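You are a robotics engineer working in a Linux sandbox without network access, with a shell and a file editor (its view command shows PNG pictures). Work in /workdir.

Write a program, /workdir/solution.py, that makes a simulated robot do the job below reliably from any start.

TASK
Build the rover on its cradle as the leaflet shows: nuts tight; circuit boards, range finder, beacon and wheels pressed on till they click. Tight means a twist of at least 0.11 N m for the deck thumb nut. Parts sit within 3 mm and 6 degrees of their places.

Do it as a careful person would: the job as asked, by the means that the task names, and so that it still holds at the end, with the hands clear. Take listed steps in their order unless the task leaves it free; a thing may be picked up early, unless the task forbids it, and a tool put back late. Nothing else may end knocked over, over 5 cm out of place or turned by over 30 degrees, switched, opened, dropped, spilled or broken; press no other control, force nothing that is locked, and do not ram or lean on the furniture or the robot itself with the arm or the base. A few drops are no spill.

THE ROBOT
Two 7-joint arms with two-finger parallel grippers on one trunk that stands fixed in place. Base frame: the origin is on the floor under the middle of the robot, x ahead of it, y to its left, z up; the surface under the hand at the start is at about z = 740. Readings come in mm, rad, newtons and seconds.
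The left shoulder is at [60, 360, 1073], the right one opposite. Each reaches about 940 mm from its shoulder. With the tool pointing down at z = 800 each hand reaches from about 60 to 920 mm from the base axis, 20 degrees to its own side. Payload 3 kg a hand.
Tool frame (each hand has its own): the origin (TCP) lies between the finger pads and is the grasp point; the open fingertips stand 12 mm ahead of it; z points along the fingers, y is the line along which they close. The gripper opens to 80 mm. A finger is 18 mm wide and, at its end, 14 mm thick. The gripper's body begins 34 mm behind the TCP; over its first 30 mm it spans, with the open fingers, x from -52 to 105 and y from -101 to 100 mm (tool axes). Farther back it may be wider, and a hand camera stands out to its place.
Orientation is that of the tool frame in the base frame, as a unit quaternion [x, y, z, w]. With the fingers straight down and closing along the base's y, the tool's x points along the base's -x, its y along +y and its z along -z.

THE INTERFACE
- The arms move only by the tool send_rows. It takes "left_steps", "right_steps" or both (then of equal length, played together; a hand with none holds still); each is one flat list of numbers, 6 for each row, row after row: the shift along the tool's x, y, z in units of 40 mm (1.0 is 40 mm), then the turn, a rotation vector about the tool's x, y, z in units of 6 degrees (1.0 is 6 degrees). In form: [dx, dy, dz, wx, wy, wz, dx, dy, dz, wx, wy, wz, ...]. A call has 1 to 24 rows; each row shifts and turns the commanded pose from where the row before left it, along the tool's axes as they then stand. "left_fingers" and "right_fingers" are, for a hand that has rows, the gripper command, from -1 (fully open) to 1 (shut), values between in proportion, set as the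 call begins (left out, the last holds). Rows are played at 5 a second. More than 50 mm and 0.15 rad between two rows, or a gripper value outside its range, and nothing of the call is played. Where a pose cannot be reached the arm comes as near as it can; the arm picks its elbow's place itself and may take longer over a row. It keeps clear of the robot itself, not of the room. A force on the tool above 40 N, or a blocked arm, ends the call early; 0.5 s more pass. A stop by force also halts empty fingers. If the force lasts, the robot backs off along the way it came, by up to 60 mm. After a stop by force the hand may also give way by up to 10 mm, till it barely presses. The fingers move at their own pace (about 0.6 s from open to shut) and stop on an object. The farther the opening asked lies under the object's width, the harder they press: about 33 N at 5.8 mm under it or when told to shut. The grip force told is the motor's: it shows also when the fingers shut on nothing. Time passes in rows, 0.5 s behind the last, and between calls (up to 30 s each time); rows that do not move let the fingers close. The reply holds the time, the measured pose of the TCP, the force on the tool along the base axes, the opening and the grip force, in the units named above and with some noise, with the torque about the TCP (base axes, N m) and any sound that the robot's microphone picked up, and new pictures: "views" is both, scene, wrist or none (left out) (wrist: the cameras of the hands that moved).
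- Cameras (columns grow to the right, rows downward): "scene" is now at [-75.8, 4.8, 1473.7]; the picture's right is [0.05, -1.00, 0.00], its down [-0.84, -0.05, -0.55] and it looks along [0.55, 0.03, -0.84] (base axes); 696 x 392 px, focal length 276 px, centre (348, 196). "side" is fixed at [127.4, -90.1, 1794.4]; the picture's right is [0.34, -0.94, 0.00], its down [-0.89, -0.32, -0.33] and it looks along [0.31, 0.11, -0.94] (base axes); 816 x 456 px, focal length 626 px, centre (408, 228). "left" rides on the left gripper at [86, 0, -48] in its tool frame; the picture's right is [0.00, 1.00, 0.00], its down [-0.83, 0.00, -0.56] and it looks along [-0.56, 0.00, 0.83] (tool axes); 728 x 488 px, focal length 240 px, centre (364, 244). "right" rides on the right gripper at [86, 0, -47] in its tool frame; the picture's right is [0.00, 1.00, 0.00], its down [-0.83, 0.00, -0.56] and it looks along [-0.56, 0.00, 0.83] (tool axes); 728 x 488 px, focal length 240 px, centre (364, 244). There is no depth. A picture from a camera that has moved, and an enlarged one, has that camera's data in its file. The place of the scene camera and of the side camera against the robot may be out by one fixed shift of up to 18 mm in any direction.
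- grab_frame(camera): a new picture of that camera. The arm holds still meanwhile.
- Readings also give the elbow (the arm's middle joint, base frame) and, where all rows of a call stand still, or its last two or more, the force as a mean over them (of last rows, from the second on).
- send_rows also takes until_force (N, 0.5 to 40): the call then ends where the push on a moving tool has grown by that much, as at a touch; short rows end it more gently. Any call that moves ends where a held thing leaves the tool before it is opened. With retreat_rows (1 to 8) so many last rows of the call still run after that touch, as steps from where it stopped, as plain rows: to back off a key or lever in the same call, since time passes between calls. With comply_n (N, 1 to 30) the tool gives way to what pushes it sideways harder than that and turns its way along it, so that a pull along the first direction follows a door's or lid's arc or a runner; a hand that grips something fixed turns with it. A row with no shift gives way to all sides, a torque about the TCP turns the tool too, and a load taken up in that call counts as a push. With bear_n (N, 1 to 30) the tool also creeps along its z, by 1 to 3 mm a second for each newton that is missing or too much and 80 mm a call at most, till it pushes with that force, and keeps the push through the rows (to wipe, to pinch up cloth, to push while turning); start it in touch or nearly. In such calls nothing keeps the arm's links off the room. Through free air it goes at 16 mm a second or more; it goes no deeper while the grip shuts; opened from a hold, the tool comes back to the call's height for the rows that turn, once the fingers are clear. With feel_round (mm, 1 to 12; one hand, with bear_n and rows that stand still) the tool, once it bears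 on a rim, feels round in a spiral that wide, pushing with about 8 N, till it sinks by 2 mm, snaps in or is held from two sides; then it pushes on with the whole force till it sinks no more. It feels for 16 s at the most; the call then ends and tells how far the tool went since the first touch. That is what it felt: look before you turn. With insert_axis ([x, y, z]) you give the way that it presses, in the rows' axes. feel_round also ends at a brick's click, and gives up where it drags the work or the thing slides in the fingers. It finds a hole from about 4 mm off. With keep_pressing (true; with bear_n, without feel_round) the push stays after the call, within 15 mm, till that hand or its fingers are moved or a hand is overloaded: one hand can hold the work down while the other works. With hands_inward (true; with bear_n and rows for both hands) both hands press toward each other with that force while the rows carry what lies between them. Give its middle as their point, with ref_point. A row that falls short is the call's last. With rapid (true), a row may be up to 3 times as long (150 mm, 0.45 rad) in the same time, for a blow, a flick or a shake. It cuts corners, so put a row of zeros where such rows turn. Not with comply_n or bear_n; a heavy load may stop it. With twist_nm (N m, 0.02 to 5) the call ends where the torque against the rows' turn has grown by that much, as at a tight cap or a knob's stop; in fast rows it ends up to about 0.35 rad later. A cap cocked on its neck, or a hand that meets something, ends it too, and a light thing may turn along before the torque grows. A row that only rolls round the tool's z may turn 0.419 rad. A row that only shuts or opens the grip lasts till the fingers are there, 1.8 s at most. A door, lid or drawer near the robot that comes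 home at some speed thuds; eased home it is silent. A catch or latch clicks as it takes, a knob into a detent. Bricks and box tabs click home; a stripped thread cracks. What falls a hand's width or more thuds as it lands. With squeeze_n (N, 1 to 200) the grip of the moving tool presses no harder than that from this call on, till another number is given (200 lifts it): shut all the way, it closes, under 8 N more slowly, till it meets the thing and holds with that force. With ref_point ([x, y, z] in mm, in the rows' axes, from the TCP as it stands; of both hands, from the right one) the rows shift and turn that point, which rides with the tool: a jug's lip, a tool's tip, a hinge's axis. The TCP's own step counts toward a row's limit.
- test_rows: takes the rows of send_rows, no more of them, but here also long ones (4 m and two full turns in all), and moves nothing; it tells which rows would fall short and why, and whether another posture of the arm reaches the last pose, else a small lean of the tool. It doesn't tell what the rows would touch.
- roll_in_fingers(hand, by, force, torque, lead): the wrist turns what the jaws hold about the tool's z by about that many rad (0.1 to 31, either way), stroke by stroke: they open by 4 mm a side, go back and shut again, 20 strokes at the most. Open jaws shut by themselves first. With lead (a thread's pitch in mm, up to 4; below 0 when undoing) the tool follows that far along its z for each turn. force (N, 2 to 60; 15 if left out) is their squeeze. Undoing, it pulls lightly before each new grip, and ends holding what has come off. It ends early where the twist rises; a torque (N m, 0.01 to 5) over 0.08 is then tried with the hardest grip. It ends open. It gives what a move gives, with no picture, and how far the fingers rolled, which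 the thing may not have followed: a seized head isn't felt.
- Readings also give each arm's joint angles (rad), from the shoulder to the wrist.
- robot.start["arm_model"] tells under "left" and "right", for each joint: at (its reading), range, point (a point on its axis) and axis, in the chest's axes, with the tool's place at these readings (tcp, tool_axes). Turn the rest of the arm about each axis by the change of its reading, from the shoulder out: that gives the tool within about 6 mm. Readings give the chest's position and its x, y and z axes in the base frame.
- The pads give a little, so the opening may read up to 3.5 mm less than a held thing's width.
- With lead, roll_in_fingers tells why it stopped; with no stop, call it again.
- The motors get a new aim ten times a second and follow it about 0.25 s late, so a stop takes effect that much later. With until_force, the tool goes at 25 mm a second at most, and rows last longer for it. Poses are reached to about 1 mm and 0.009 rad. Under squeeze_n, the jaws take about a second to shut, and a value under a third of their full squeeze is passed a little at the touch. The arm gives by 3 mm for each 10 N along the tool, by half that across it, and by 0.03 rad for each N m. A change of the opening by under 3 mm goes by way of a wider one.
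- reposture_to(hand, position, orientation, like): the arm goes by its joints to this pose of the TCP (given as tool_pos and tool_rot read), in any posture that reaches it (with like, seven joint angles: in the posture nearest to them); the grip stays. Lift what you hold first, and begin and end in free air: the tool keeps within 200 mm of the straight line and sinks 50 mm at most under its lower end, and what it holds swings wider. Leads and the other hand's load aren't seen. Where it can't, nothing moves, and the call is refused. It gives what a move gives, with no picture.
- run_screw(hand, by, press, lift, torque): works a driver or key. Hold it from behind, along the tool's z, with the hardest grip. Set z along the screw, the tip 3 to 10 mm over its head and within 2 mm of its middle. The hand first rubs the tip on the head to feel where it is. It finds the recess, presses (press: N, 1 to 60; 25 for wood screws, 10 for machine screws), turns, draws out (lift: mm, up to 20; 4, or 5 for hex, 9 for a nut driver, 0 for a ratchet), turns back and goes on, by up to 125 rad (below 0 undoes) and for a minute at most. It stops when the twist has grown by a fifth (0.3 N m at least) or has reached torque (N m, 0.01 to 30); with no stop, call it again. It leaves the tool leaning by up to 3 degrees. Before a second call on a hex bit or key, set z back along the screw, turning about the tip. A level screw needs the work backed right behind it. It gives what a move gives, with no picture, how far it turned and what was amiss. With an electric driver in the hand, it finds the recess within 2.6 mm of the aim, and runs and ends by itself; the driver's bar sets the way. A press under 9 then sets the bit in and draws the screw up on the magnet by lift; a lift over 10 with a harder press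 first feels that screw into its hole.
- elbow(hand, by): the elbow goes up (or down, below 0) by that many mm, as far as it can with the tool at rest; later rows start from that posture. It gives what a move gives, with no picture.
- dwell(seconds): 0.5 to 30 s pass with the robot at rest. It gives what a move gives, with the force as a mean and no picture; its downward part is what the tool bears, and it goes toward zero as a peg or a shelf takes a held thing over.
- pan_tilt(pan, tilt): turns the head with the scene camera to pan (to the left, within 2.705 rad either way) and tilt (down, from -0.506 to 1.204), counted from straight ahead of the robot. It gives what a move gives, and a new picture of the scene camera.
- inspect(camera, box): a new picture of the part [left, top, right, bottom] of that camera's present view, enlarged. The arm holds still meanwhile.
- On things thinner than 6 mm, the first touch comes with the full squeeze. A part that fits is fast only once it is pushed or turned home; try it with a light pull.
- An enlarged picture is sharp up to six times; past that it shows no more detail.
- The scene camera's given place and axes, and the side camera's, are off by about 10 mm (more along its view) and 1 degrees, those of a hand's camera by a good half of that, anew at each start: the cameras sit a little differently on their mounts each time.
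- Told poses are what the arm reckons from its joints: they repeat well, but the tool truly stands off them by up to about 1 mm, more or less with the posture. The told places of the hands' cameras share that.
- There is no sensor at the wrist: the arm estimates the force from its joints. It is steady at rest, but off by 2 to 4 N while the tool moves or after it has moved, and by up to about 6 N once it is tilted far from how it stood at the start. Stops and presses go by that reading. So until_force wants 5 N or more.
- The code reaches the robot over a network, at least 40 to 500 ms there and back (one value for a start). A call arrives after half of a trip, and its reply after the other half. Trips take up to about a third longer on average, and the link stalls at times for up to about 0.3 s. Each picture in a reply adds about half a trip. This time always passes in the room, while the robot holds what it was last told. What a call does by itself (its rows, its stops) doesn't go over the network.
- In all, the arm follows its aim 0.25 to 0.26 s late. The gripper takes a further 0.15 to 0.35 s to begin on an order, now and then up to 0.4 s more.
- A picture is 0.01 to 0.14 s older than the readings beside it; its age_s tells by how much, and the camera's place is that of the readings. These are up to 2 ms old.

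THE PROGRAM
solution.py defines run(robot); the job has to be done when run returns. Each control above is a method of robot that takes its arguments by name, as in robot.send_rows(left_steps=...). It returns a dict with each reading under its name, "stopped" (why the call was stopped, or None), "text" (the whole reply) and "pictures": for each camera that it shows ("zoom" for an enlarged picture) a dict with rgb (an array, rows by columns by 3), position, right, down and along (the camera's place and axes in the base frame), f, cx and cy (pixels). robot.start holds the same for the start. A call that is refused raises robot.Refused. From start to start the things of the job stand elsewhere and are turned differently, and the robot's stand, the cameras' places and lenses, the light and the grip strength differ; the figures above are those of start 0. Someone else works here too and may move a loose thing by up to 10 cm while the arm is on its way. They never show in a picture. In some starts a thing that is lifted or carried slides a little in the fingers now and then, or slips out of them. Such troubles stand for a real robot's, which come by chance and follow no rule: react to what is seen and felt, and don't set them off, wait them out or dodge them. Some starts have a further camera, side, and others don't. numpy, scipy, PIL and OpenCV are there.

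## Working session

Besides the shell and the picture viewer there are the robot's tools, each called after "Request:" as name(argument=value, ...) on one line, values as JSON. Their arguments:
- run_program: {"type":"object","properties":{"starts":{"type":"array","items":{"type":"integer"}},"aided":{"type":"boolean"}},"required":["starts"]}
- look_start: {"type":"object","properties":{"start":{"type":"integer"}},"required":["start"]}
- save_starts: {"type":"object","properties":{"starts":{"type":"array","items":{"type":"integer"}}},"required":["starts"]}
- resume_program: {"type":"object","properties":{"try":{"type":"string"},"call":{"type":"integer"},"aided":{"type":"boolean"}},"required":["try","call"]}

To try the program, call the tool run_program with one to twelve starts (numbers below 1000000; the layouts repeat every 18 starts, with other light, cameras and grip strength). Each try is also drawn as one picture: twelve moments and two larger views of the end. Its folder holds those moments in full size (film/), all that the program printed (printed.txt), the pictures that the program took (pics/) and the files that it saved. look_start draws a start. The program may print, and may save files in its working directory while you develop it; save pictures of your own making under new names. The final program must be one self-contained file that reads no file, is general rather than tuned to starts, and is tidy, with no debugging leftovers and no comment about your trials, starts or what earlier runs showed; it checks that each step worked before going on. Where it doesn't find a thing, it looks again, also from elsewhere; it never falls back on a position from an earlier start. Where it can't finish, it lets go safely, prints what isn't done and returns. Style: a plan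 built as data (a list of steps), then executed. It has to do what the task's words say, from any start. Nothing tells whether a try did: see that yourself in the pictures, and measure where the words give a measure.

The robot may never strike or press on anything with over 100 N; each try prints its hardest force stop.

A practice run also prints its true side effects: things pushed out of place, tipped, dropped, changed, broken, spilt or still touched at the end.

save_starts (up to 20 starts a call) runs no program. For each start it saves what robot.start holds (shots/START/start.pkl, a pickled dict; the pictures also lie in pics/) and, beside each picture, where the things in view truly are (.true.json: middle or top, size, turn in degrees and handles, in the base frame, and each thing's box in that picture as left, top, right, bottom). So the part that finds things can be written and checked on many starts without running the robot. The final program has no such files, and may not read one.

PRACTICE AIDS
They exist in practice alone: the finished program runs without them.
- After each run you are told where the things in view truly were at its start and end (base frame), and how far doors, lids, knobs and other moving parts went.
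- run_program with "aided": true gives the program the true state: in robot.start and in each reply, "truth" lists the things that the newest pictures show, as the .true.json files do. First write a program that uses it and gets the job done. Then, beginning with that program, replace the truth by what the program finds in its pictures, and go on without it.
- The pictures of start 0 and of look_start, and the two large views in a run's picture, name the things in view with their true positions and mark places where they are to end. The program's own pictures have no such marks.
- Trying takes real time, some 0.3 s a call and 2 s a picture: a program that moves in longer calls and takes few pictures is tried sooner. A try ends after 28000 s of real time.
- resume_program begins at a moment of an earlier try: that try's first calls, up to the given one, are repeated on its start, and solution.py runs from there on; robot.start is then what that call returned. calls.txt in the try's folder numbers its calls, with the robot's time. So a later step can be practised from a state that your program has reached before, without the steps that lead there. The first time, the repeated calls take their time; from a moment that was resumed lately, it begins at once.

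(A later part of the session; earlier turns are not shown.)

```bash
cd /workdir; cat src/g_job.py
```

```text
# ----------------------------------------------------------------------------
# The job
# ----------------------------------------------------------------------------

class Step:
    """One part of the leaflet.

    The part goes to its seat on its base, along the way given in the seat's axes; it first meets the base so many mm
    (depth) before it is home, and is then laid in, pressed on or screwed down.
    """

    def __init__(self, name, kind, base, seat, depth, finish, way=-Z):
        self.name, self.kind, self.base = name, KINDS[kind], base
        self.seat, self.depth, self.finish, self.way = seat, depth, finish, way


CORNERS = dict(zip(("rear left", "rear right", "front left", "front right"), POSTS))
PLAN = [
    Step("battery", "battery", "chassis", shift(-37, 0, 0), 6, "lay"),
    Step("left motor", "motor", "chassis", shift(30.5, 40, 11), 7, "lay"),
    Step("right motor", "motor", "chassis", shift(30.5, -40, 11) @ UPSIDE_DOWN, 7, "lay", way=Z),
    *[Step(f"{corner} spacer", "spacer", "chassis", shift(*post, 11), 31, "lay") for corner, post in CORNERS.items()],
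    Step("deck", "deck", "chassis", shift(z=22), 9, "lay"),
    *[Step(f"{corner} nut", "nut", "deck", shift(*post, 3), 6, "screw") for corner, post in CORNERS.items()],
    Step("controller", "controller", "deck", shift(z=9.5), 5, "press"),
    Step("shield", "shield", "controller", shift(-4, 0, 11.7), 6, "press"),
    Step("beacon", "beacon", "deck", shift(66, 0, 4), 7, "press"),
    Step("range finder", "finder", "deck", shift(-66, 0, 4), 7, "press"),
    *[Step(f"{side} wheel", "wheel", f"{side} motor", shift(20.5, 24.5, 0) @ turn(X, -90), 8, "press") for side in ("left", "right")]]


class Lookout:
    """Moves the arms through free air, and finds out where things are."""

    def __init__(self, robot):
        self.link = Link(robot)
        self.arms = [Arm(self.link, "left", 1), Arm(self.link, "right", -1)]
        self.scene, self.held, self.move = None, None, None

    def look(self, arm, points=None, rim=0.0):
        view = arm.look(points, rim)
        centre = view.at_height(view.size / 2, self.scene.bench[2, 3] + BOARD_TOP)
        width = view.pixel_size(centre) * view.size[0]
        arm.light = view.sort_colours(self.scene.ground(width / 60, centre, width), arm.light)
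        return view

    def travel(self, arm, pose, near=None):
        """Takes the hand to a pose by the shortest route that clears everything; the other hand goes out of the way."""
        for other in self.arms:
            if other is not arm and gap(other.pose, other.home)[0] > 30:
                self.route(other, other.home)
        self.route(arm, pose, near)

    def route(self, arm, pose, near=None):
        relief = Relief(self.scene, [self.held])
        load = moved(inverse(self.move.grip), self.held.kind.skin) if self.held and arm is self.move.arm else np.zeros((0, 3))
        (end,), (strain,) = arm.solve(pose, near)
        if not np.isfinite(strain):
            raise OutOfReach("a place is out of reach")
        here, there = (arm.pose, arm.joints), (pose, end)
        home = (arm.home, arm.solve(arm.home)[0][0])

        def above(stop, by):
            higher = shift(z=by) @ stop[0]
            higher[:2, 3] -= 0.25 * max(by - 60, 0) * unit(higher[:2, 3] - arm.pivots[0, :2])
            (joints,), (strain,) = arm.solve(higher, stop[1])
            return [(higher, joints)] if by and np.isfinite(strain) else []

        for via, (up, down) in itertools.product(([], [home]), ((0, 0), (50, 0), (0, 50), (50, 50), (130, 0), (0, 130), (130, 130))):
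            stops = [here] + above(here, up) + via + above(there, down) + [there]
            room = np.concatenate([relief.clearance(arm, a[1], b[1], load) for a, b in zip(stops, stops[1:])])
            if (room > np.minimum(20, np.where(np.arange(len(room)) < len(room) / 2, room[0], room[-1]) - 1)).all():
                break
        else:
            raise Trouble("no way is clear")
        for stop in stops[1:]:
            self.felt(arm.swing(*stop))

    def rise(self):
        """Lifts each hand that is low."""
        for arm in self.arms:
            height = arm.pose[2, 3] - self.scene.bench[2, 3]
            if height < 80:
                arm.glide(raised(arm.pose, 90 - height))

    def felt(self, reply):
        if reply["stopped"]:
            raise Trouble(reply["stopped"])

    def calibrate(self, arm):
        for _ in range(3):
            views = []
            for opening in (12, 80):
                arm.jaws(opening)
                views.append(arm.look(arm.pose[:3, 3], 55))
            mount, support = calibrate(views[::-1])
            if support > 0.35:
                arm.mount = mount
                return
        raise Trouble(f"the {arm.name} camera does not show the fingers")

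    def find_bench(self):
        """Finds the chassis and the leaflet from high above."""
        views, found = [], []
        for arm in self.arms:
            self.felt(arm.swing(arm.home, arm.solve(arm.home)[0][0]))
            self.calibrate(arm)
        level = 776.0
        ground = np.insert(lattice(np.arange(200, 950, 4.0), np.arange(-600, 600, 4.0)), 2, level, axis=2)
        for arm in self.arms:
            views.append(arm.look())
            arm.light = views[-1].sort_colours(ground[::3, ::3] + MAT_TOP * Z, arm.light)
            found += search(views[-1], FRAME, ground, lambda point: level - 4, lambda shape, pose: doubt(15, 8, 0.3, 8))
        merit, pose = max(found, key=lambda option: option[0], default=(0, None))
        if merit < 0.25:
            raise Trouble("the chassis is not in sight")
        self.scene = scene = Scene(settled(FRAME, pose))
        scene.leaflet = fit([(view, LEAFLET) for view in views], scene.leaflet, doubt(20, 0.5, 0.1, 3), 40)[0]
        return views

    def survey(self, offset=(0, 0, 0)):
        """Looks over the whole bench with both hands, and finds the loose parts anew."""
        scene, views, close = self.scene, [], []
        for arm in self.arms:
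            station = pointing_down((0, 0, 0), 90 * arm.side, 20)
            station[:3, 3] = moved(scene.bench, np.add((-30, 225, 370), offset) * (1, arm.side, 1)) - (station @ MOUNT)[:3, 3]
            self.travel(arm, station)
            arm.jaws(80)
            close.append(self.look(arm, scene.bench[:3, 3], 85))
            views += [self.look(arm, moved(scene.bench, (x, y * arm.side, -30)), 160) for y in (110, 370) for x in (-140, 100)]
        bare = len(scene.rover) == 1
        scene.refit_rover(close, doubt(15, 10 if bare else 1, 0.05, 3), 16)
        if bare:
            scene.bench = settled(FRAME, scene.rover["chassis"].pose)
            scene.leaflet[2, 3] = scene.bench[2, 3] + MAT_TOP
            scene.leaflet = fit([(view, LEAFLET) for view in views], scene.leaflet, doubt(20, 0.5, 0.1, 3), 16)[0]
        before, scene.loose = scene.loose, []
        for kind in KINDS.values():
            poses = [pose for _, pose in scene.spot(views, kind, scene.ground())]
            found = [Thing(kind, facing(pose, (pose - scene.bench)[:3, 3]) if kind.shape is WHEEL else pose) for pose in poses]
            found += [old for old in before if old.kind is kind and all(gap(old.pose, new.pose)[0] > 20 for new in found)]
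            scene.loose += found[:kind.count - sum(part.kind is kind for part in scene.rover.values())]


class Builder(Lookout):
    """Carries the plan out."""

    def seat(self, step):
        return self.scene.rover[step.base].pose @ step.seat

    def choose(self, step):
        """The loose part to move next, and its move: one for this step if any can be gripped, else one in its way."""
        scene = self.scene
        for offset in ((0, 0, 0), (-70, 40, -40), (50, -60, -20)):
            if not any(thing.kind is step.kind for thing in scene.loose):
                self.survey(offset)
        wanted = sorted((thing for thing in scene.loose if thing.kind is step.kind),
                        key=lambda thing: np.linalg.norm(thing.centre - self.seat(step)[:3, 3]))
        if not wanted:
            raise Trouble("the part is not to be found")
        options = [(thing, move) for thing in wanted if (move := self.plan(step, thing))]
        if options:
            return max(options, key=lambda option: option[1].direct)
        for thing in wanted:
            with contextlib.suppress(OutOfReach):
                self.examine(thing)
            move = self.plan(step, thing)
            if move:
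                return thing, move
        for thing in wanted:
            near = [other for other in scene.loose if other not in wanted
                    and np.linalg.norm(other.centre - thing.centre) < other.shape.radius + 90]
            for group in [[other] for other in near] + [near]:
                for other in group if group and self.plan(step, thing, group) else []:
                    move = self.plan(step, other)
                    if move:
                        return other, move
        raise Trouble("no grip is within reach")

    def plan(self, step, thing, without=()):
        """A move of the thing to the step's seat or, failing that, to a better place on the board; else None.

        Where there is no room to grip the thing squarely it is gripped askew, and turns as the fingers close.
        """
        self.scene.settle(thing)
        kind, relief, seat = thing.kind, Relief(self.scene, [thing, *without]), self.seat(step)
        wanted, screwed = kind is step.kind, step.finish == "screw"
        spots, costs = free_spots(relief, self.scene, thing, self.arms[int(seat[1, 3] < 0)], 80 if wanted else 150)
        ups = ((seat if wanted else thing.pose) @ kind.spins)[:, 2, :3]
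        lies = sorted((lies[0] for lies in kind.lies), key=lambda lie: -(ups @ lie[2, :3]).max())
        for skews in ([0], [-12, 12]):
            starts = np.vstack([shift(*thing.centre) @ turn(Z, skew) @ shift(*-thing.centre) @ thing.pose @ kind.spins for skew in skews])
            if wanted and (not screwed or thing.pose[2, 2] > 0.985):
                move = choose_move(self.arms, relief, kind, starts, seat @ kind.spins, [0] if screwed else LEANS)
                if move:
                    move.direct = True
                    return move
            for lie, slack in itertools.product(lies, sorted({0, kind.slack})):
                ways = [kind.resting(turn(Z, yaw) @ turn(Y, slack) @ lie) for yaw in range(0, 360, 45)]
                goals = np.array([shift(*spot) @ way for spot in spots for way in ways])
                move = choose_move(self.arms, relief, kind, starts, goals, LEANS, np.repeat(costs, len(ways)))
                if move:
                    return move
        return None

    def examine(self, thing):
        """Looks at the thing from near, with the hand that gets over it most easily."""
        tools = np.array([pointing_down(thing.centre, yaw, lean) @ shift(z=-110) for yaw in ANY for lean in range(-45, 46, 15)])
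        arm, tool, joints = easiest(self.arms, Relief(self.scene), tools, 80)
        self.travel(arm, tool, joints)
        arm.jaws(80)
        self.refind(arm, thing)

    def refind(self, arm, thing):
        """Looks for the thing where it should be, then round about, and gives the view. A thing that is gone is forgotten."""
        scene, shape, was = self.scene, thing.shape, thing.pose
        for within in (12 + shape.radius / 4, 130):
            view = self.look(arm, thing.centre, 0.9 * shape.radius + max(within, 35))
            found = scene.spot([view], thing.kind, scene.ground(1.5, thing.centre, within + shape.radius), [thing])
            found.append(rated(view, shape, best_fit([(view, shape)], was, scene.leeway(shape, was), 4), view.covered()))
            merit, pose = max(found, key=lambda option: option[0])
            if merit > LEAST_MERIT:
                thing.pose = facing(pose, was[:3, 2]) if shape is WHEEL else pose
                if shape is WHEEL and wrong_way_round(view, thing.pose):
                    thing.pose = thing.pose @ UPSIDE_DOWN
                return view
        scene.loose.remove(thing)
        raise Lost("the part is not where it was")

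    def approach(self, step, thing):
        """Goes over the thing and looks at it, till the move that suits it starts beneath the hand; gives the views."""
        views = []
        for _ in range(5):
            move, arm, was = self.move, self.move.arm, thing.centre
            over = np.array([raised(move.start @ move.grip, by) for by in np.linspace(110, 55, 5)])
            self.travel(arm, over[np.isfinite(arm.solve(over, move.start_joints)[1]).argmax()], move.start_joints)
            arm.jaws(move.width + PICK_SPARE)
            view = self.refind(arm, thing)
            views = [*views, view] if np.linalg.norm(thing.centre - was) < 8 else [view]
            if len(views) > 1:
                self.scene.refit(views, thing, self.scene.leeway(thing.shape, thing.pose), 4)
            if len(views) > 2 and gap(thing.kind.aligned(thing.pose, move.start), move.start)[1] < 20:
                return views
            better = self.plan(step, thing)
            if not better:
                raise Trouble("no grip is within reach")
            self.move, (aside, askew) = better, gap(arm.pose, raised(better.start @ better.grip, 85))
            if (better.arm, better.width) == (arm, move.width) and aside < 45 and askew < 20 and (
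                    np.abs(better.start_joints - move.start_joints).max() < 0.6):
                return views
        raise Trouble("the part does not stay put")

    def pick(self, step):
        """Takes hold of the next part and lifts it."""
        thing, self.move = self.choose(step)
        views, move, scene = self.approach(step, thing), self.move, self.scene
        arm = move.arm
        self.felt(arm.glide(raised(move.start @ move.grip, 40)))
        views.append(self.look(arm, thing.corners, 12))
        scene.refit(views, thing, scene.leeway(thing.shape, thing.pose), 3)
        if belied(views[-1], thing.shape, thing.pose):
            raise Trouble("the part has moved")
        thing.pose = thing.kind.aligned(settled(thing.kind, thing.pose), move.start)
        tool = shift(*thing.centre - moved(move.start, thing.shape.middle)) @ move.start @ move.grip
        self.felt(arm.glide(raised(tool, 22)))
        if arm.glide(tool, until_force=8)["stopped"]:
            if gap(arm.pose, tool)[0] > 3.5:
                raise Trouble("the fingers came down on something")
            arm.glide(raised(arm.pose, 1))
        arm.jaws(0)
        if not move.gripping():
            arm.jaws(move.width + PICK_SPARE)
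            raise Trouble("the grip missed")
        move.close_on(thing.pose)
        self.held = thing
        self.felt(arm.glide(raised(arm.pose, 60)))

    def sight(self, step, views):
        """Brings the rover's pose, and above all that of the step's base, in line with the views."""
        scene = self.scene
        if scene.refit_rover(views, doubt(2, 1.5, 0.3, 0.6), 4) or scene.refit_rover(views, doubt(6, 1.5, 0.3, 2), 12, 0.35):
            scene.refit(views, scene.rover[step.base], doubt(0.4, 0.2, 0.2, 0.3), 1.2)

    def check_grip(self, *others):
        """Measures how the part sits in the fingers, in a picture that also shows the other points.

        The part is taken to have slid only if that explains the picture clearly better.
        """
        move, thing = self.move, self.held
        if not move.gripping():
            raise Trouble("the part has slipped out")
        thing.pose = move.part
        view, fits = self.look(move.arm, np.vstack([thing.corners, *others]), 22), []
        for spread, reach, least in ((((1.5, 0.5), 2, 0.7, 0.7), 3, 0.0), (((2, 0.6), 3, (2, 6), 2), 6, 0.12)):
            thing.pose = move.part
            support = self.scene.refit([view], thing, doubt(*spread, view.tool[:3, :3]), reach, view.tool @ inverse(move.taken))
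            fits += [(support - least, thing.pose)] * int(support > 0.27)
        if not fits:
            raise Trouble("the part does not sit right in the fingers")
        thing.pose = max(fits, key=lambda option: option[0])[1]
        move.grip = inverse(thing.pose) @ view.tool
        view.hand = view.hand + [(thing.shape, thing.pose)]
        return view

    def way(self, step):
        return self.seat(step)[:3, :3] @ step.way

    def tool_at(self, step, short):
        """The tool pose that holds the part so many mm short of its seat."""
        return shift(*-short * self.way(step)) @ step.kind.aligned(self.seat(step), self.move.goal) @ self.move.grip

    def short(self, step):
        """How far the held part is from its seat, along its way."""
        return (self.seat(step) - self.move.part)[:3, 3] @ self.way(step)

    def brace(self, step):
        """Holds the board down with the free hand, near the line of a sideways push, so that it does not slide."""
        arm, = (arm for arm in self.arms if arm is not self.move.arm)
        spots = np.insert(lattice(np.arange(-125, 101, 25), arm.side * np.arange(140, 301, 40)), 2, BOARD_TOP + 15, axis=2)
        spots = moved(self.scene.bench, spots.reshape(-1, 3)) - self.seat(step)[:3, 3]
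        spots = np.repeat(spots[np.linalg.norm(spots, axis=1) > 270], 8, axis=0)
        tools = np.array([pointing_down(self.seat(step)[:3, 3] + spot, 45 * i) for i, spot in enumerate(spots)])
        _, tool, joints = easiest([arm], Relief(self.scene), tools, 25, np.linalg.norm(np.cross(spots, self.way(step)), axis=1) / 100)
        arm.jaws(25)
        self.route(arm, raised(tool, 50), joints)
        self.felt(arm.glide(raised(tool, 8)))
        arm.glide(raised(tool, -8), 2.0, until_force=6)
        arm.bear(-Z, 20, 1, keep_pressing=True)

    def line_up(self, step):
        """Brings the held part to just before its base, by two pictures of both."""
        arm, views = self.move.arm, []
        for short, over in ((5, 35), (7, 0)):
            self.felt(arm.glide(raised(self.tool_at(step, step.depth + short), over)))
            views.append(self.check_grip(moved(self.seat(step), step.kind.shape.corners)))
            self.sight(step, views)
        self.felt(arm.glide(self.tool_at(step, step.depth + 4)))

    def lay(self, step):
        """Lets the part find its way down, if it has not; tells whether it is down."""
        short = self.short(step)
        if short > 1.8:
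            self.move.arm.bear(self.way(step), 10, 1, **({"feel_round": 3} if short > 3 else {}))
        return self.short(step) < step.depth / 2

    def press(self, step):
        """Presses the part on, if it has not clicked yet; tells whether it has clicked."""
        arm, way = self.move.arm, self.way(step)
        if not self.link.clicks:
            arm.bear(way, 16, 1, feel_round=3)
        if not self.link.clicks and self.short(step) < step.depth - 2:
            arm.glide(shift(*6 * way) @ arm.pose, 1.0, until_force=25)
        return self.link.clicks > 0

    def screw(self, step):
        """Sets the nut on its post and runs it down till it takes the twist; tells whether it found the post.

        The hand wanders while it rolls, so it is set back round the nut after every few strokes.
        """
        arm = self.move.arm
        nut = inverse(self.move.grip)
        if np.linalg.norm(nut[:2, 3]) > 1.8 or tilt(nut) > 4:
            raise Trouble("the nut is askew in the fingers")
        arm.bear(self.way(step), 8, 1, feel_round=3)
        if not 2 < self.short(step) < 7.5:
            return False
        station = (*self.move.part[:2, 3], self.seat(step)[2, 3] + 18.5)
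        self.held, rolled, stops = None, 0.0, 0
        for by in [6.5] + [13] * 11:
            reply = self.link.call("roll_in_fingers", hand=arm.name, by=by, force=20, torque=0.17, lead=0.8)
            rolled += reply["fingers rolled"]
            if "twist" in (reply["stopped"] or ""):
                stops += 1
                if rolled < 25:
                    raise Stuck("the nut jams before it is down")
                if reply["fingers rolled"] < 0.3 or stops > 3:
                    return True
            arm.jaws(31)
            arm.glide(pointing_down(station, np.degrees(np.arctan2(-arm.pose[0, 1], arm.pose[1, 1]))), until_force=8)
        raise Stuck("the nut does not get tight")

    def check_seated(self, step, thing):
        """Makes sure by sight, from a second place if need be, that a part sits on its seat."""
        arm, views, spread = self.move.arm, [], doubt(0.6, 0.6, 2, 2)
        spread[:3, :3] += 4 * np.outer(self.way(step), self.way(step))
        for _ in range(2):
            views.append(self.look(arm, thing.corners, 25))
            self.sight(step, views)
            seat = thing.pose = step.kind.aligned(self.seat(step), thing.pose)
            support = self.scene.refit(views, thing, spread, 4)
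            aside, askew = gap(thing.pose, step.kind.aligned(seat, thing.pose))
            if support > 0.25 and aside < 2.8 and askew < 6:
                return
            arm.glide(raised(arm.pose, 35))
        raise Trouble("the part is not home")

    def insert(self, step):
        """Brings the held part home. One that is pressed on is known to be so by its click, a nut by its twist."""
        move, arm, thing = self.move, self.move.arm, self.held
        self.travel(arm, raised(self.tool_at(step, step.depth + 5), 45), move.goal_joints)
        if abs(self.way(step)[2]) < 0.5:
            self.brace(step)
        for _ in range(4):
            self.line_up(step)
            self.link.clicks = 0
            arm.glide(self.tool_at(step, -3), 2.0, until_force=8)
            if getattr(self, step.finish)(step):
                break
            self.felt(arm.glide(shift(*(self.short(step) - step.depth - 6) * self.way(step)) @ arm.pose, 4.0))
        else:
            raise Trouble("the part does not go in")
        thing.pose = step.kind.aligned(self.seat(step), move.part)
        self.release()
        if step.finish == "lay":
            self.check_seated(step, thing)
        self.scene.loose.remove(thing)
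        self.scene.rover[step.name] = thing
        self.rise()

    def release(self):
        arm = self.move.arm
        if arm.opening < self.move.width + 3:
            arm.jaws(self.move.width + RELEASE_SPARE)
        self.held = None
        arm.glide(raised(arm.pose, 45))

    def set_down(self, goal, joints):
        move, arm, thing = self.move, self.move.arm, self.held
        self.travel(arm, raised(goal @ move.grip, 55), joints)
        self.felt(arm.glide(raised(goal @ move.grip, 20)))
        with contextlib.suppress(Trouble):
            self.check_grip()
        arm.glide(shift(z=-5) @ goal @ move.grip, 2.0, until_force=6)
        thing.pose = move.part
        self.release()

    def recover(self):
        """Leaves the hands empty and in free air; a part that has slipped out is looked for beneath the hand."""
        scene, move, thing = self.scene, self.move, self.held
        slipped = thing and not move.gripping()
        if slipped:
            self.held, below = None, move.part[:3, 3]
            thing.pose = move.start
            if np.linalg.norm((below - thing.centre)[:2]) > 40:
                thing.pose = shift(*below[:2], scene.floor(below)) @ thing.kind.resting(frame(axes=move.part[:3, :3]))
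        self.rise()
        if slipped:
            self.refind(move.arm, thing)
        elif thing:
            self.set_down(move.start, move.start_joints)

    def fit_part(self, step):
        """Brings a part home, by way of the board where it first needs another grip, and tries otherwise after a trouble."""
        troubles, trouble, self.move = 0, None, None
        for arm in self.arms:
            arm.shunned = []
        for _ in range(16):
            try:
                if trouble:
                    self.recover()
                    if isinstance(trouble, Lost) or troubles % 3 == 0:
                        self.survey()
                    trouble = None
                self.pick(step)
                if self.move.direct:
                    return self.insert(step)
                self.set_down(self.move.goal, self.move.goal_joints)
            except Stuck:
                raise
            except Trouble as new:
                troubles, trouble = troubles + 1, new
                if self.move:
                    self.move.arm.shunned.append((self.move.goal if self.held else self.move.start) @ self.move.grip)
        raise trouble or Trouble("the part could not be brought to its place")

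    def withdraw(self):
        """Puts down whatever is held, and takes both hands clear of the work."""
        for _ in range(3):
            with contextlib.suppress(Trouble):
                if self.scene:
                    self.recover()
                    self.travel(self.arms[0], self.arms[0].home)
                return


def run(robot):
    builder, to_do = Builder(robot), list(PLAN)
    try:
        builder.find_bench()
        builder.survey()
        while to_do:
            builder.fit_part(to_do[0])
            to_do.pop(0)
    except Trouble as trouble:
        print(f"Not done ({trouble}):", ", ".join(step.name for step in to_do))
    builder.withdraw()
```

```bash
cd /workdir; python dev/ov.py 019_start147 71 76 78 81 -r -s 0.6; cat src/e_arm.py
```

```text
# ----------------------------------------------------------------------------
# The arms
# ----------------------------------------------------------------------------

class Trouble(Exception):
    """A step did not go as it should."""


class OutOfReach(Trouble):
    """No posture of the arm brings the hand to a pose."""


class Lost(Trouble):
    """A part is not where it was thought to be."""


class Stuck(Trouble):
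    """A part is half way in, and cannot be tried anew."""


class Link:
    """The robot, with its latest readings."""

    def __init__(self, robot):
        self.robot, self.readings, self.clicks = robot, dict(robot.start), 0

    def call(self, control, **arguments):
        try:
            reply = getattr(self.robot, control)(**arguments)
        except self.robot.Refused as refusal:
            raise Trouble(f"{control} was refused: {refusal}") from None
        self.readings.update(reply)
        self.clicks += "snap" in str(reply.get("heard"))
        return reply


def pointing_down(place, yaw=0.0, lean=0.0):
    """A tool pose with the fingers down; a lean above zero raises the camera's side."""
    return shift(*place) @ turn(Z, yaw) @ turn(Y, 180 + lean)


class Arm:
    ROW_SHIFT, ROW_TURN = 40.0, np.radians(6)

    def __init__(self, link, name, side):
        self.link, self.name, self.side = link, name, side
        start = link.readings
        model = start["arm_model"][name]
        chest = frame(start["chest position"], np.array(start["chest axes"]).T)
        self.rest, self.limits = np.array(model["at"]), np.array(model["range"]).T
        self.pivots, self.axes = moved(chest, model["point"]), unit(np.array(model["axis"]) @ chest[:3, :3].T)
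        self.flange = chest @ frame(model["tcp"], Rotation.from_matrix(np.array(model["tool_axes"]).T).as_matrix())
        self.lens = start["pictures"][name]
        self.mount, self.light, self.shunned = MOUNT, np.zeros(3), []
        self.home = pointing_down((400, 400 * side, 1180), -25 * side)

    def reading(self, what):
        return self.link.readings[f"{self.name}_{what}"]

    @property
    def pose(self):
        return frame(self.reading("tool_pos"), Rotation.from_quat(self.reading("tool_rot")).as_matrix())

    @property
    def joints(self):
        return np.array(self.reading("joint angles"))

    @property
    def opening(self):
        return self.reading("gripper_width")

    def forward(self, joints):
        """For rows of joint angles: the tool poses, and each joint's place and axis."""
        chain = np.tile(np.eye(4), (len(joints), 1, 1))
        places, axes = [], []
        for pivot, axis, angle in zip(self.pivots, self.axes, (joints - self.rest).T):
            places.append(chain[:, :3, :3] @ pivot + chain[:, :3, 3])
            axes.append(chain[:, :3, :3] @ axis)
            chain[:, :3, :3] = chain[:, :3, :3] @ Rotation.from_rotvec(np.outer(angle, axis)).as_matrix()
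            chain[:, :3, 3] = places[-1] - chain[:, :3, :3] @ pivot
        return chain @ self.flange, np.stack(places, 1), np.stack(axes, 1)

    def solve(self, poses, near=None):
        """Joint angles with the elbow up for each tool pose, and a strain (infinite where out of reach)."""
        poses = np.reshape(poses, (-1, 4, 4))
        low, high = self.limits + [[0.1, 0.1, 0.1, 0.4, 0.1, 0.25, 0.1], [-0.1] * 7]
        if near is None:
            joints = np.tile([0, 0.3, 0, 2.0, 0, 0.9, 0], (len(poses), 1))
            outward = poses[:, :3, 3] - 200 * poses[:, :3, 2] - self.pivots[0]
            joints[:, 0] = self.axes[0, 2] * np.arctan2(outward[:, 1], outward[:, 0])
            tools, _, axes = self.forward(joints)
            have, want = tools[:, :3, 1], poses[:, :3, 1]
            roll = np.arctan2((np.cross(have, want) * axes[:, 6]).sum(1), (have * want).sum(1))
            middle = (low[6] + high[6]) / 2
            joints[:, 6] = (roll - middle + np.pi) % (2 * np.pi) - np.pi + middle
        else:
            joints = np.array(np.broadcast_to(near, (len(poses), 7)))
        for settle in np.arange(20) >= 14:
            tools, places, axes = self.forward(joints)
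            miss = np.c_[(poses - tools)[:, :3, 3] / 300,
                         Rotation.from_matrix(poses[:, :3, :3] @ tools[:, :3, :3].transpose(0, 2, 1)).as_rotvec()]
            slopes = np.concatenate([np.cross(axes, tools[:, None, :3, 3] - places) / 300, axes], 2)
            normal, pull = slopes @ slopes.transpose(0, 2, 1) + 1e-3 * np.eye(7), slopes @ miss[..., None]
            normal[:, 2, 2] += 0.01
            pull[:, 2, 0] -= 0.0 if settle else 0.01 * joints[:, 2]
            step = np.linalg.solve(normal, pull)[..., 0]
            joints = np.clip(joints + step / np.maximum(1, 2 * np.abs(step).max(1, keepdims=True)), low, high)
        room = np.minimum(joints - low, high - joints)
        strain = ((1 - room / [0.3, 0.3, 0.3, 0.3, 0.3, 0.4, 0.6]).clip(0) ** 2).sum(1) + joints[:, 2] ** 2 + 0.3 * joints[:, 4] ** 2
        return joints, np.where((np.linalg.norm(miss, axis=1) < 0.004) & (np.abs(joints[:, 2]) < 0.6), strain, np.inf)

    def swing(self, pose, joints):
        """Goes through free air by the joints."""
        return self.link.call("reposture_to", hand=self.name, position=pose[:3, 3].tolist(), like=joints.tolist(),
                              orientation=Rotation.from_matrix(pose[:3, :3]).as_quat().tolist())

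    def rows(self, rows, opening=None, **options):
        if opening is not None:
            options[self.name + "_fingers"] = float(np.clip(1 - opening / 40, -1, 1))
        return self.link.call("send_rows", **{self.name + "_steps": np.ravel(rows).tolist()}, **options)

    def glide(self, pose, stride=25.0, **options):
        """Goes straight to the pose, by so many mm a row at the most."""
        twist = twist_between(self.pose, pose)
        count = int(np.clip(np.ceil(max(np.linalg.norm(twist[:3]) / stride, np.linalg.norm(twist[3:]) / 0.1)), 1, 24))
        axes = [nudged(self.pose, twist * i / count)[:3, :3] for i in range(count)]
        return self.rows([np.r_[twist[:3] @ a / self.ROW_SHIFT, twist[3:] @ a / self.ROW_TURN] / count for a in axes], **options)

    def jaws(self, opening):
        """Sets the opening; a small change goes by way of a wider one, and so takes longer."""
        change = abs(min(opening, 80) - self.opening)
        if change > 1:
            self.rows(np.zeros((1 if change > 4 else 8, 6)), opening)

    def bear(self, way, force, seconds, **options):
        """Pushes along a direction of the base frame."""
        return self.rows(np.zeros((round(5 * seconds), 6)), bear_n=force, insert_axis=(way @ self.pose[:3, :3]).tolist(), **options)

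    def look(self, points=None, rim=0.0):
        """A picture from the hand's camera: all of it, or enlarged to the points and so many mm round them."""
        if points is None:
            picture = self.link.call("grab_frame", camera=self.name)["pictures"][self.name]
        else:
            whole = np.array(self.lens["rgb"].shape[1::-1])
            local = moved(inverse(self.pose @ self.mount), np.reshape(points, (-1, 3)))
            scale = self.lens["f"] / local[:, 2:].clip(10)
            low, high = (end((self.lens["cx"], self.lens["cy"]) + scale * (local[:, :2] + sign * rim), axis=0).clip(0, whole)
                         for end, sign in ((np.min, -1), (np.max, 1)))
            half = whole / 2 * max(((high - low) / whole).max(), 1 / 6)
            middle = np.clip((low + high) / 2, half, whole - half)
            box = np.round(np.r_[middle - half, middle + half]).astype(int).tolist()
            picture = self.link.call("inspect", camera=self.name, box=box)["pictures"]["zoom"]
        axes = Rotation.from_matrix(np.array([picture[k] for k in ("right", "down", "along")]).T).as_matrix()
        tool = frame(self.reading("tool_pos"), axes @ MOUNT[:3, :3].T)
        return View(picture, tool, self.mount, self.opening)
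```

```bash
cd /workdir; cat src/c_parts.py src/f_plan.py
```

```text
# ----------------------------------------------------------------------------
# The kit and the hand. Parts are drawn as they stand in the finished rover:
# x to its rear, z up, the origin in the middle of the underside.
# ----------------------------------------------------------------------------

SIDES = (1, -1)
POSTS = [(76, 40), (76, -40), (-76, 40), (-76, -40)]


def pocket(x, y, height):
    """The four chamfered walls of a pocket on the chassis."""
    (x0, x1), (y0, y1) = sorted(x), sorted(y)

    def ring(inset):
        return np.array([(x0 + inset, y0 + inset), (x1 - inset, y0 + inset),
                         (x1 - inset, y1 - inset), (x0 + inset, y1 - inset)])

    return [loft("black", [([ring(0)[k - 1], ring(0)[k], ring(wall)[k], ring(wall)[k - 1]], z)
                           for wall, z in ((3, 0), (3, height - 2.5), (1.9, height))], 2) for k in range(4)]


def can(material, x, radius, half_width):
    """A length of the motor's round body with its two flats."""
    arc = np.linspace(-1, 1, 7) * np.arcsin(half_width / radius)
    outline = radius * np.array([(np.cos(t), np.sin(t)) for t in np.r_[arc + np.pi / 2, arc - np.pi / 2]])
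    return loft(material, [(outline, end) for end in x], 0)


CHASSIS = Shape(
    [block("black", (-88, 88), (-53, 53), (-3.6, 0), radius=6.5)]
    + pocket((-59.5, -14.5), (-38.5, 38.5), 6)
    + [wall for s in SIDES for wall in pocket((-5.5, 66.5), (27 * s, 53 * s), 7)]
    + [rod("metal", post, [(0, 2.4), (28.7, 2.4), (31, 1.5)], sides=12) for post in POSTS])

BATTERY = Shape([
    block("blue", (-19, 19), (-35, 35), (0, 19), radius=4, bevel=2),
    block("white", (-13, 13), (-28, 28), (18.9, 19.05))])

MOTOR = Shape([
    block("yellow", (-4.5, 32), (-9.5, 9.5), (-11, 11), radius=1, bevel=0.9),
    can("yellow", (-12.5, -4), 11, 7.85), can("metal", (-27.6, -12.5), 10.5, 7.5), can("black", (-31.6, -27.6), 10.5, 7.5),
    rod("white", (0, 20.5), [(9.5, 3.5), (15.5, 3.5)], axis=1, sides=16),
    rod("white", (0, 20.5), [(15.5, 2.7), (22.7, 2.7), (23.5, 2)], axis=1, sides=16)])

SPACER = Shape([
    rod("white", (0, 0), [(-11, 6), (11, 6)]),
    rod("hole", (0, 0), [(-11.03, 3.5), (11.03, 3.5)], sides=16)])

DECK = Shape(
    [block("orange", (-88, 88), (-53, 53), (0, 3), radius=6.3),
     block("black", (-24, 24), (-18, 18), (3, 13)),
     rod("black", (66, 0), [(3, 8), (11, 8)]),
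     block("black", (-74, -58), (-8, 8), (3, 11))]
    + [rod("hole", post, [(2.9, 2.75), (3.02, 2.75)], sides=12) for post in POSTS])

NUT = Shape([
    rod("black", (0, 0), [(0, 6), (3, 6)]),
    rod("black", (0, 0), [(3, 9), (4, 9.7), (11, 9.7), (12, 9)]),
    rod("hole", (0, 0), [(-0.03, 2.8), (12.03, 2.8)], sides=16)])

CONTROLLER = Shape(
    [block("metal", (-35, 35), (-28, 28), (0, 7.6)),
     block("blue", (-34.2, 34.2), (-27, 27), (7.6, 9.3)),
     block("metal", (19.1, 35), (3.1, 14.8), (9.3, 16.7)),
     block("black", (21.5, 34.5), (-15.1, -7), (9.3, 16.8)),
     block("black", (-14, 9.8), (-8, 0), (9.3, 10.8))]
    + [block("black", (-25.9, 17.8), (22.2 * s, 26.6 * s), (9.3, 17.7)) for s in SIDES])

SHIELD = Shape(
    [block("red", (-31, 31), (-27, 27), (6, 7.6)),
     block("green", (-29.7, -22.3), (-15.4, 15.4), (7.6, 16.8))]
    + [block("black", (-21, 21), (22.1 * s, 26.9 * s), (7.6, 16)) for s in SIDES]
    + [block("black", (-9.5, 9.5), (5.5 * s, 12.5 * s), (7.6, 9.2)) for s in SIDES])

FINDER = Shape(
    [block("blue", (-4, 4), (-4, 4), (0, 7)),
     block("blue", (-8, 8), (-10.8, 10.8), (7, 11)),
     block("blue", (4, 8), (-24, 24), (11, 41), axis=0, radius=0.6, bevel=0.5),
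     block("black", (1, 2.5), (-22.6, 22.6), (18.8, 39.3))]
    + [rod("metal", (13 * s, 29), [(-11, 8), (1, 8)], axis=0) for s in SIDES]
    + [rod("black", (13 * s, 29), [(-11.05, 6.3), (-10, 6.3)], axis=0, sides=16) for s in SIDES])

BEACON = Shape([
    rod("black", (0, 0), [(0, 3), (8.2, 3)], sides=12),
    rod("black", (0, 0), [(8.2, 11), (13.7, 11)]),
    rod("green", (0, 0), [(13.7, 9.7)] + [(25.6 + 9.6 * np.sin(t), 9.8 * np.cos(t)) for t in np.radians(range(0, 81, 16))])])

WHEEL = Shape([
    rod("black", (0, 0), [(-9, 28.3), (-7.8, 29.6), (7.8, 29.6), (9, 28.3)], sides=32),
    rod("yellow", (0, 0), [(-9.05, 23), (9.05, 23)], sides=32)])

BOARD_TOP, MAT_TOP = -28.0, -36.0
TABLE = Shape([
    block("wood", (-200, 120), (-340, 340), (MAT_TOP, BOARD_TOP), radius=8),
    block("mat", (-225, 320), (-690, 640), (MAT_TOP - 2, MAT_TOP))])
FIXTURES = Shape(placed(shift(z=BOARD_TOP), (
    [block("wood", (-161, -143), (35, 54), (0, 12)), rod("wood", (-152, -45), [(0, 9), (12, 9)], sides=12)]
    + [rod("wood", (-145, y), [(0, 2), (8, 2)], sides=8) for y in (162, 208, 254, 300)]
    + [block("wood", (x - 3, x + 3), (219, 305), (0, 10)) for x in (-40, 60)]
    + [block("wood", x, (53 * s, 57 * s), (0, 28)) for x in ((-35, -14), (4, 19)) for s in SIDES]
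    + [block("wood", (-92, 92), (-42, 42), (0, 24.4))]
    + [block("wood", (42, 78), (150 * s + 9.5 * t, 150 * s + 13.5 * t), (0, 9.4)) for s in SIDES for t in SIDES]
    + [block("wood", (60 + 18 * t, 60 + 24 * t), (137 * s, 163 * s), (0, 5)) for s in SIDES for t in SIDES])))
LABEL = Shape([block("white", (-195.5, -179), (-330, -256), (BOARD_TOP - 2, BOARD_TOP - 1))])
CLOTHS = Shape([
    rod("shade", centre, [(MAT_TOP, radius), (MAT_TOP + 25, radius - 10), (MAT_TOP + 50, radius - 45)], sides=12)
    for centre, radius in (((140, 500), 108), ((340, 490), 115), ((180, -465), 88), ((155, -590), 100))])
ROOM = Shape([
    block("shade", (540, 640), (-850, 800), (MAT_TOP, 900)), block("shade", (-400, 640), (-850, -675), (MAT_TOP, 900)),
    block("shade", (-240, 640), (640, 800), (MAT_TOP, 200)), block("wood", (-240, 640), (-850, 800), (-80, MAT_TOP))])
LEAFLET = Shape([loft("shade", [([(-x, -210), (x, -210), (x, 210), (-x, 210)], z) for x, z in ((151, 0), (1, 263))], 2)])


def finger_solids():
    pad = [(-4.7, -8.7), (9.2, -8.7), (11.4, -7.7), (12.4, -5.5), (12.4, 5.5), (11.4, 7.7), (9.2, 8.7), (-4.7, 8.7)]

    def section(half, y0, y1):
        return [(-half, y0), (half, y0), (half, y1), (-half, y1)]

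    return [loft("black", [(pad, 0), (pad, 9.5)], 1),
            loft("metal", [(pad, 9.5), (pad, 14.4)], 1),
            loft("metal", [(section(10.5, 17.8, 25.3), -22.5), (section(8.7, 8.1, 15.8), -4.7)], 2),
            block("metal", (-10.5, 10.5), (11.6, 25.3), (-40, -22.5))]


FINGER = Shape(finger_solids())
PALM = Shape([loft("white", [([(-x, -103), (x, -103), (x, 103), (-x, 103)], z) for x, z in ((32, -112), (21, -36))], 2)])
HAND = Shape(
    PALM.solids
    + [block("black", (-52, -28), (-17, 17), (-84, -45)),
       block("black", (20, 80), (-6, 6), (-98, -68)),
       block("white", (-35, 75), (-100, 100), (-150, -108)),
       rod("white", (0, 0), [(-270, 55), (-112, 50)], sides=8)]
    + placed(shift(90, 0, -66) @ turn(Y, -34), [block("black", (-16, 16), (-16, 16), (-15, 15))]))
MOUNT = frame((85.7, 0, -47.5), Rotation.from_euler("xyz", (-34.2, 0, 90), degrees=True).as_matrix())


def finger_poses(opening):
    return [turn(Z, angle) @ shift(y=opening / 2) for angle in (0, 180)]


# ----------------------------------------------------------------------------
# Choosing grips and paths
# ----------------------------------------------------------------------------


def leading_points(shape, fine, coarse, limit):
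    """Points on a part of the hand: close together ahead of a limit along the tool, wider apart behind it."""
    ahead, behind = shape.skin(fine), shape.skin(coarse)
    return np.vstack([ahead[ahead[:, 2] > limit], behind[behind[:, 2] <= limit]])


FINGER_POINTS, HAND_POINTS = leading_points(FINGER, 2.5, 5, -2), leading_points(HAND, 9, 22, -85)
PAD = np.array([(x, z) for x in range(-8, 9) for z in np.arange(-4.5, 12) if abs(x) + z < 18.5])
PICK_SPARE, RELEASE_SPARE = 7.0, 5.0
LEANS = range(-100, 101, 5)


def finger_points(*openings):
    return np.vstack([moved(pose, FINGER_POINTS) for opening in openings for pose in finger_poses(min(opening, 80))])


def raised(tool, by):
    """The tool pose moved upward, as far as that is possible without pushing along the line on which the fingers close."""
    across = tool[..., :3, 1]
    higher = tool.copy()
    higher[..., :3, 3] += by * unit(Z - across * across[..., 2:])
    return higher


class Relief:
    """The heights on the bench, mm by mm, in layers that are widened by ever greater margins."""

    def __init__(self, scene, without=()):
        self.corner, self.size = scene.bench[:2, 3] - (400, 800), np.array([1000, 1600])
        heights, self.layers, widened = np.zeros(self.size, np.float32), {}, 0
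        for shape, pose in [(shape, scene.bench) for shape in (ROOM, TABLE, FIXTURES)] + scene.standing(without):
            self.paint(heights, shape, shift(*-self.corner) @ pose)
        for margin in (1, 2, 3, 4, 6, 13):
            heights = cv2.dilate(heights, cv2.getStructuringElement(cv2.MORPH_ELLIPSE, (2 * (margin - widened) + 1,) * 2))
            self.layers[margin], widened = heights, margin

    def paint(self, heights, shape, pose):
        normals = shape.normals @ pose[:3, :3].T
        planes = np.c_[normals, shape.offsets + normals @ pose[:3, 3]]
        for hull, (a, b) in zip(shape.hulls, shape.spans):
            points = moved(pose, hull)
            cells = points[:, :2].round().astype(np.int32)
            low, high = cells.min(0).clip(0, self.size - 1), cells.max(0).clip(0, self.size - 1) + 1
            x, y = np.ogrid[low[0]:high[0], low[1]:high[1]]
            top = np.full(high - low, points[:, 2].max(), np.float32)
            for nx, ny, nz, offset in planes[a:b][planes[a:b, 2] > 0.1]:
                np.minimum(top, (offset - nx * x - ny * y) / nz, out=top)
            inside = cv2.fillConvexPoly(np.zeros(top.shape, np.uint8), cv2.convexHull((cells - low)[:, ::-1].copy()), 1)
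            area = heights[low[0]:high[0], low[1]:high[1]]
            np.maximum(area, top * inside, out=area)

    def headroom(self, points, *margins):
        """For sets of points and each margin: how far the lowest stays above whatever comes that near sideways."""
        i, j = ((points[..., k] - self.corner[k] + 0.5).astype(np.int32).clip(0, self.size[k] - 1) for k in (0, 1))
        cells = i * self.size[1] + j
        return np.array([(points[..., 2] - self.layers[margin].take(cells)).min(-1) for margin in margins])

    def crowding(self, tools, openings):
        """How tightly the hand sits among things at each tool pose; infinite where it would touch."""
        close, *wider = self.headroom(carried(tools, finger_points(*openings)), 1, 2, 3, 4, 6)
        hand, easy, roomy = self.headroom(carried(tools, HAND_POINTS), 3, 6, 13)
        cost = 0.3 * (2 - close).clip(0) + np.dot([0.8, 0.5, 0.4, 0.3], np.less(wider, 0.6)) + 0.2 * (6 - easy).clip(0, 10) + 0.4 * (roomy < 10)
        return np.where((close > 0.6) & (hand > 2), cost, np.inf)

    def clearance(self, arm, start, end, load):
        """The least headroom of the hand and its load at each stage of a move from joint angles to joint angles."""
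        tools = arm.forward(np.linspace(start, end, 8 + int(25 * np.abs(end - start).max())))[0]
        tools[:, :3, 3] += (arm.pose - arm.forward(arm.joints[None])[0][0])[:3, 3]
        return self.headroom(carried(tools, np.vstack([HAND_POINTS[::2], finger_points(arm.opening)[::6], load])), 13)[0]


class Move:
    """A way to carry a part: the arm, the tool's pose on the part, and the part's pose and the joints at both ends."""

    def __init__(self, arm, grip, width, poses, joints, taking):
        self.arm, self.grip, self.taken, self.width, self.direct, self.taking = arm, grip, grip, width, False, taking
        (self.start, self.goal), (self.start_joints, self.goal_joints) = poses, joints

    @property
    def part(self):
        return self.arm.pose @ inverse(self.grip)

    def gripping(self):
        return -5 < self.arm.opening - self.width < 2.5

    def close_on(self, pose):
        """Notes the grip on a part at this pose; the closing fingers centre the part and turn it square to themselves."""
        part, middle = inverse(self.arm.pose) @ pose, moved(self.grip, (0, 0, 8))
        square = nudged(part, twist_between(part, inverse(self.grip)) * [0, 0, 0, 1, 0, 1])
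        square[:3, 3] += moved(part, middle) * [1, 0, 1] - moved(square, middle)
        self.start, self.grip, self.taken = pose, inverse(square), inverse(square)


def slant(tools):
    """The cost of tool poses that do not point straight down."""
    lean, roll = np.degrees(np.arccos(-tools[..., 2, 2].clip(-1, 1))), np.abs(tools[..., 2, 1])
    return np.where((lean < 56) & (roll < 0.55), lean / 40 + lean.clip(0, 4) / 30 + 2 * roll, np.inf)


def grip_holds(shape, grip, width):
    """Whether both pads bear on a stretch of the part and reach well past where it is widest, while the hand stays off it."""
    def bearing(pad, sunk):
        return min((shape.distance(moved(grip, np.insert(pad, 1, side * (width / 2 - sunk), axis=1))) < 0).sum() for side in SIDES)

    hand = moved(grip, HAND_POINTS)
    hand = hand[np.linalg.norm(hand - shape.middle, axis=1) < shape.radius + 4]
    return (shape.distance(hand).min(initial=9) > 3 and shape.distance(moved(grip, finger_points(width + 1.6))).min() > 0
            and bearing(PAD, 1.5) >= 12 and bearing(PAD[PAD[:, 1] < 8.6], 0.35) > 0)


def stances(arms, relief, tools, widths, spare):
    """For each arm: the cost of each tool pose (by grip and spin) and the joint angles there.

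    An arm does not swing far across the trunk, and dislikes poses near those at which it has had trouble.
    """
    costs = slant(tools)
    costs[costs > costs.min(1, keepdims=True) + 0.6] = np.inf
    for cost, poses, width in zip(costs, tools, widths):
        some = np.isfinite(cost)
        cost[some] += relief.crowding(poses[some], (width, width + spare))
    for arm in arms:
        wrists = tools[..., :3, 3] - 200 * tools[..., :3, 2] - arm.pivots[0]
        some = np.isfinite(costs) & (np.linalg.norm(wrists, axis=-1) < 830)
        total, joints = np.full(costs.shape, np.inf), np.zeros(costs.shape + (7,))
        if some.any():
            joints[some], strain = arm.solve(tools[some])
            total[some] = costs[some] + strain + 0.5 * arm.solve(raised(tools[some], 60), joints[some])[1]
        total[joints[..., 0] > 1.05] = np.inf
        for bad in arm.shunned:
            apart, askew = ((tools - bad)[..., :3, 3] ** 2).sum(-1), ((tools - bad)[..., :3, :3] ** 2).sum((-1, -2))
            total += np.exp(-apart / 60 ** 2) * (0.7 + 1.3 * np.exp(-askew / 0.72))
        yield total + (-arm.side * tools[..., 1, 3] / 250).clip(0) ** 2, joints


def easiest(arms, relief, tools, opening, dislike=0.0):
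    """The arm, tool pose and joint angles that suit best among the tool poses, each of which may come with a cost."""
    costs, joints = (np.array(values)[:, :, 0] for values in zip(*stances(arms, relief, tools[:, None], [opening] * len(tools), 0)))
    if not np.isfinite(costs).any():
        raise OutOfReach("a place is out of reach")
    i, j = np.unravel_index((costs + dislike).argmin(), costs.shape)
    return arms[i], tools[j], joints[i, j]


def choose_move(arms, relief, kind, starts, goals, leans, dislike=0.0):
    """The easiest way to bring a part from one of the start poses to one of the goal poses, or None."""
    extra, grips, widths = map(np.array, zip(*[
        (0.08 * abs(depth - depths[0]) + 0.15 * (width != kind.holds[0][1]), hold @ flip @ turn(Y, 180 + lean) @ shift(z=-depth), width)
        for hold, width, depths in kind.holds for flip, lean, depth in itertools.product((UPRIGHT, HALF_TURN), leans, depths)]))
    takes, leaves = starts @ grips[:, None], goals @ grips[:, None]
    least = extra + slant(takes).min(1) + slant(leaves).min(1)
    order, best, move = list(np.argsort(least)), np.inf, None
    while order and least[order[0]] + 0.8 < best:
        batch, order = [g for g in order[:8] if least[g] < np.inf and grip_holds(kind.shape, grips[g], widths[g])], order[8:]
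        for arm, (taking, first) in zip(arms, stances(arms, relief, takes[batch], widths[batch], PICK_SPARE)):
            taking += extra[batch, None] + 0.4 * np.abs(first - arm.joints).max(-1).clip(0, 1)
            hopeful = taking.min(1) < best
            chosen, taking, first = np.array(batch, int)[hopeful], taking[hopeful], first[hopeful]
            (leaving, last), = stances([arm], relief, leaves[chosen], widths[chosen], RELEASE_SPARE)
            total = taking[..., None] + (leaving + dislike)[:, None] + 0.08 * np.abs(first[:, :, None, 6] - last[:, None, :, 6])
            if total.min(initial=np.inf) < best:
                g, i, j = np.unravel_index(total.argmin(), total.shape)
                best = total[g, i, j]
                move = Move(arm, grips[chosen[g]], widths[chosen[g]], (starts[i], goals[j]), (first[g, i], last[g, j]), taking[g, i])
    return move


def free_spots(relief, scene, thing, arm, away):
    """Empty places on the board, so far away from the thing, each with a cost for tall neighbours and an awkward reach."""
    spots = moved(scene.bench, np.insert(lattice(np.arange(-180, 101, 10), np.arange(-320, 321, 10)), 2, BOARD_TOP, axis=2))
    spots = spots[(scene.past_board(spots) < -thing.shape.radius - 10) & (np.linalg.norm(spots - thing.centre, axis=2) > away)]
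    cells = tuple((spots[:, :2] - relief.corner).astype(int).T)
    room, elbow_room = (cv2.distanceTransform((relief.layers[1] < spots[0, 2] + height).astype(np.uint8), cv2.DIST_L2, 5)[cells]
                        for height in (1, 27))
    ahead, aside = (spots - arm.pivots[0]).T[:2]
    costs = (((np.hypot(ahead, aside) - 520) / 200) ** 2 + 15 * (np.arctan2(-arm.side * aside, ahead) - 0.8).clip(0)
             + (130 - elbow_room).clip(0) / 40 + (thing.shape.radius + 40 - room).clip(0) / 20)
    chosen = []
    for i in np.argsort(costs):
        if room[i] > thing.shape.radius + 15 and all(np.linalg.norm(spots[i] - spots[j]) > 90 for j in chosen):
            chosen.append(i)
    return spots[chosen[:8]], costs[chosen[:8]]
```

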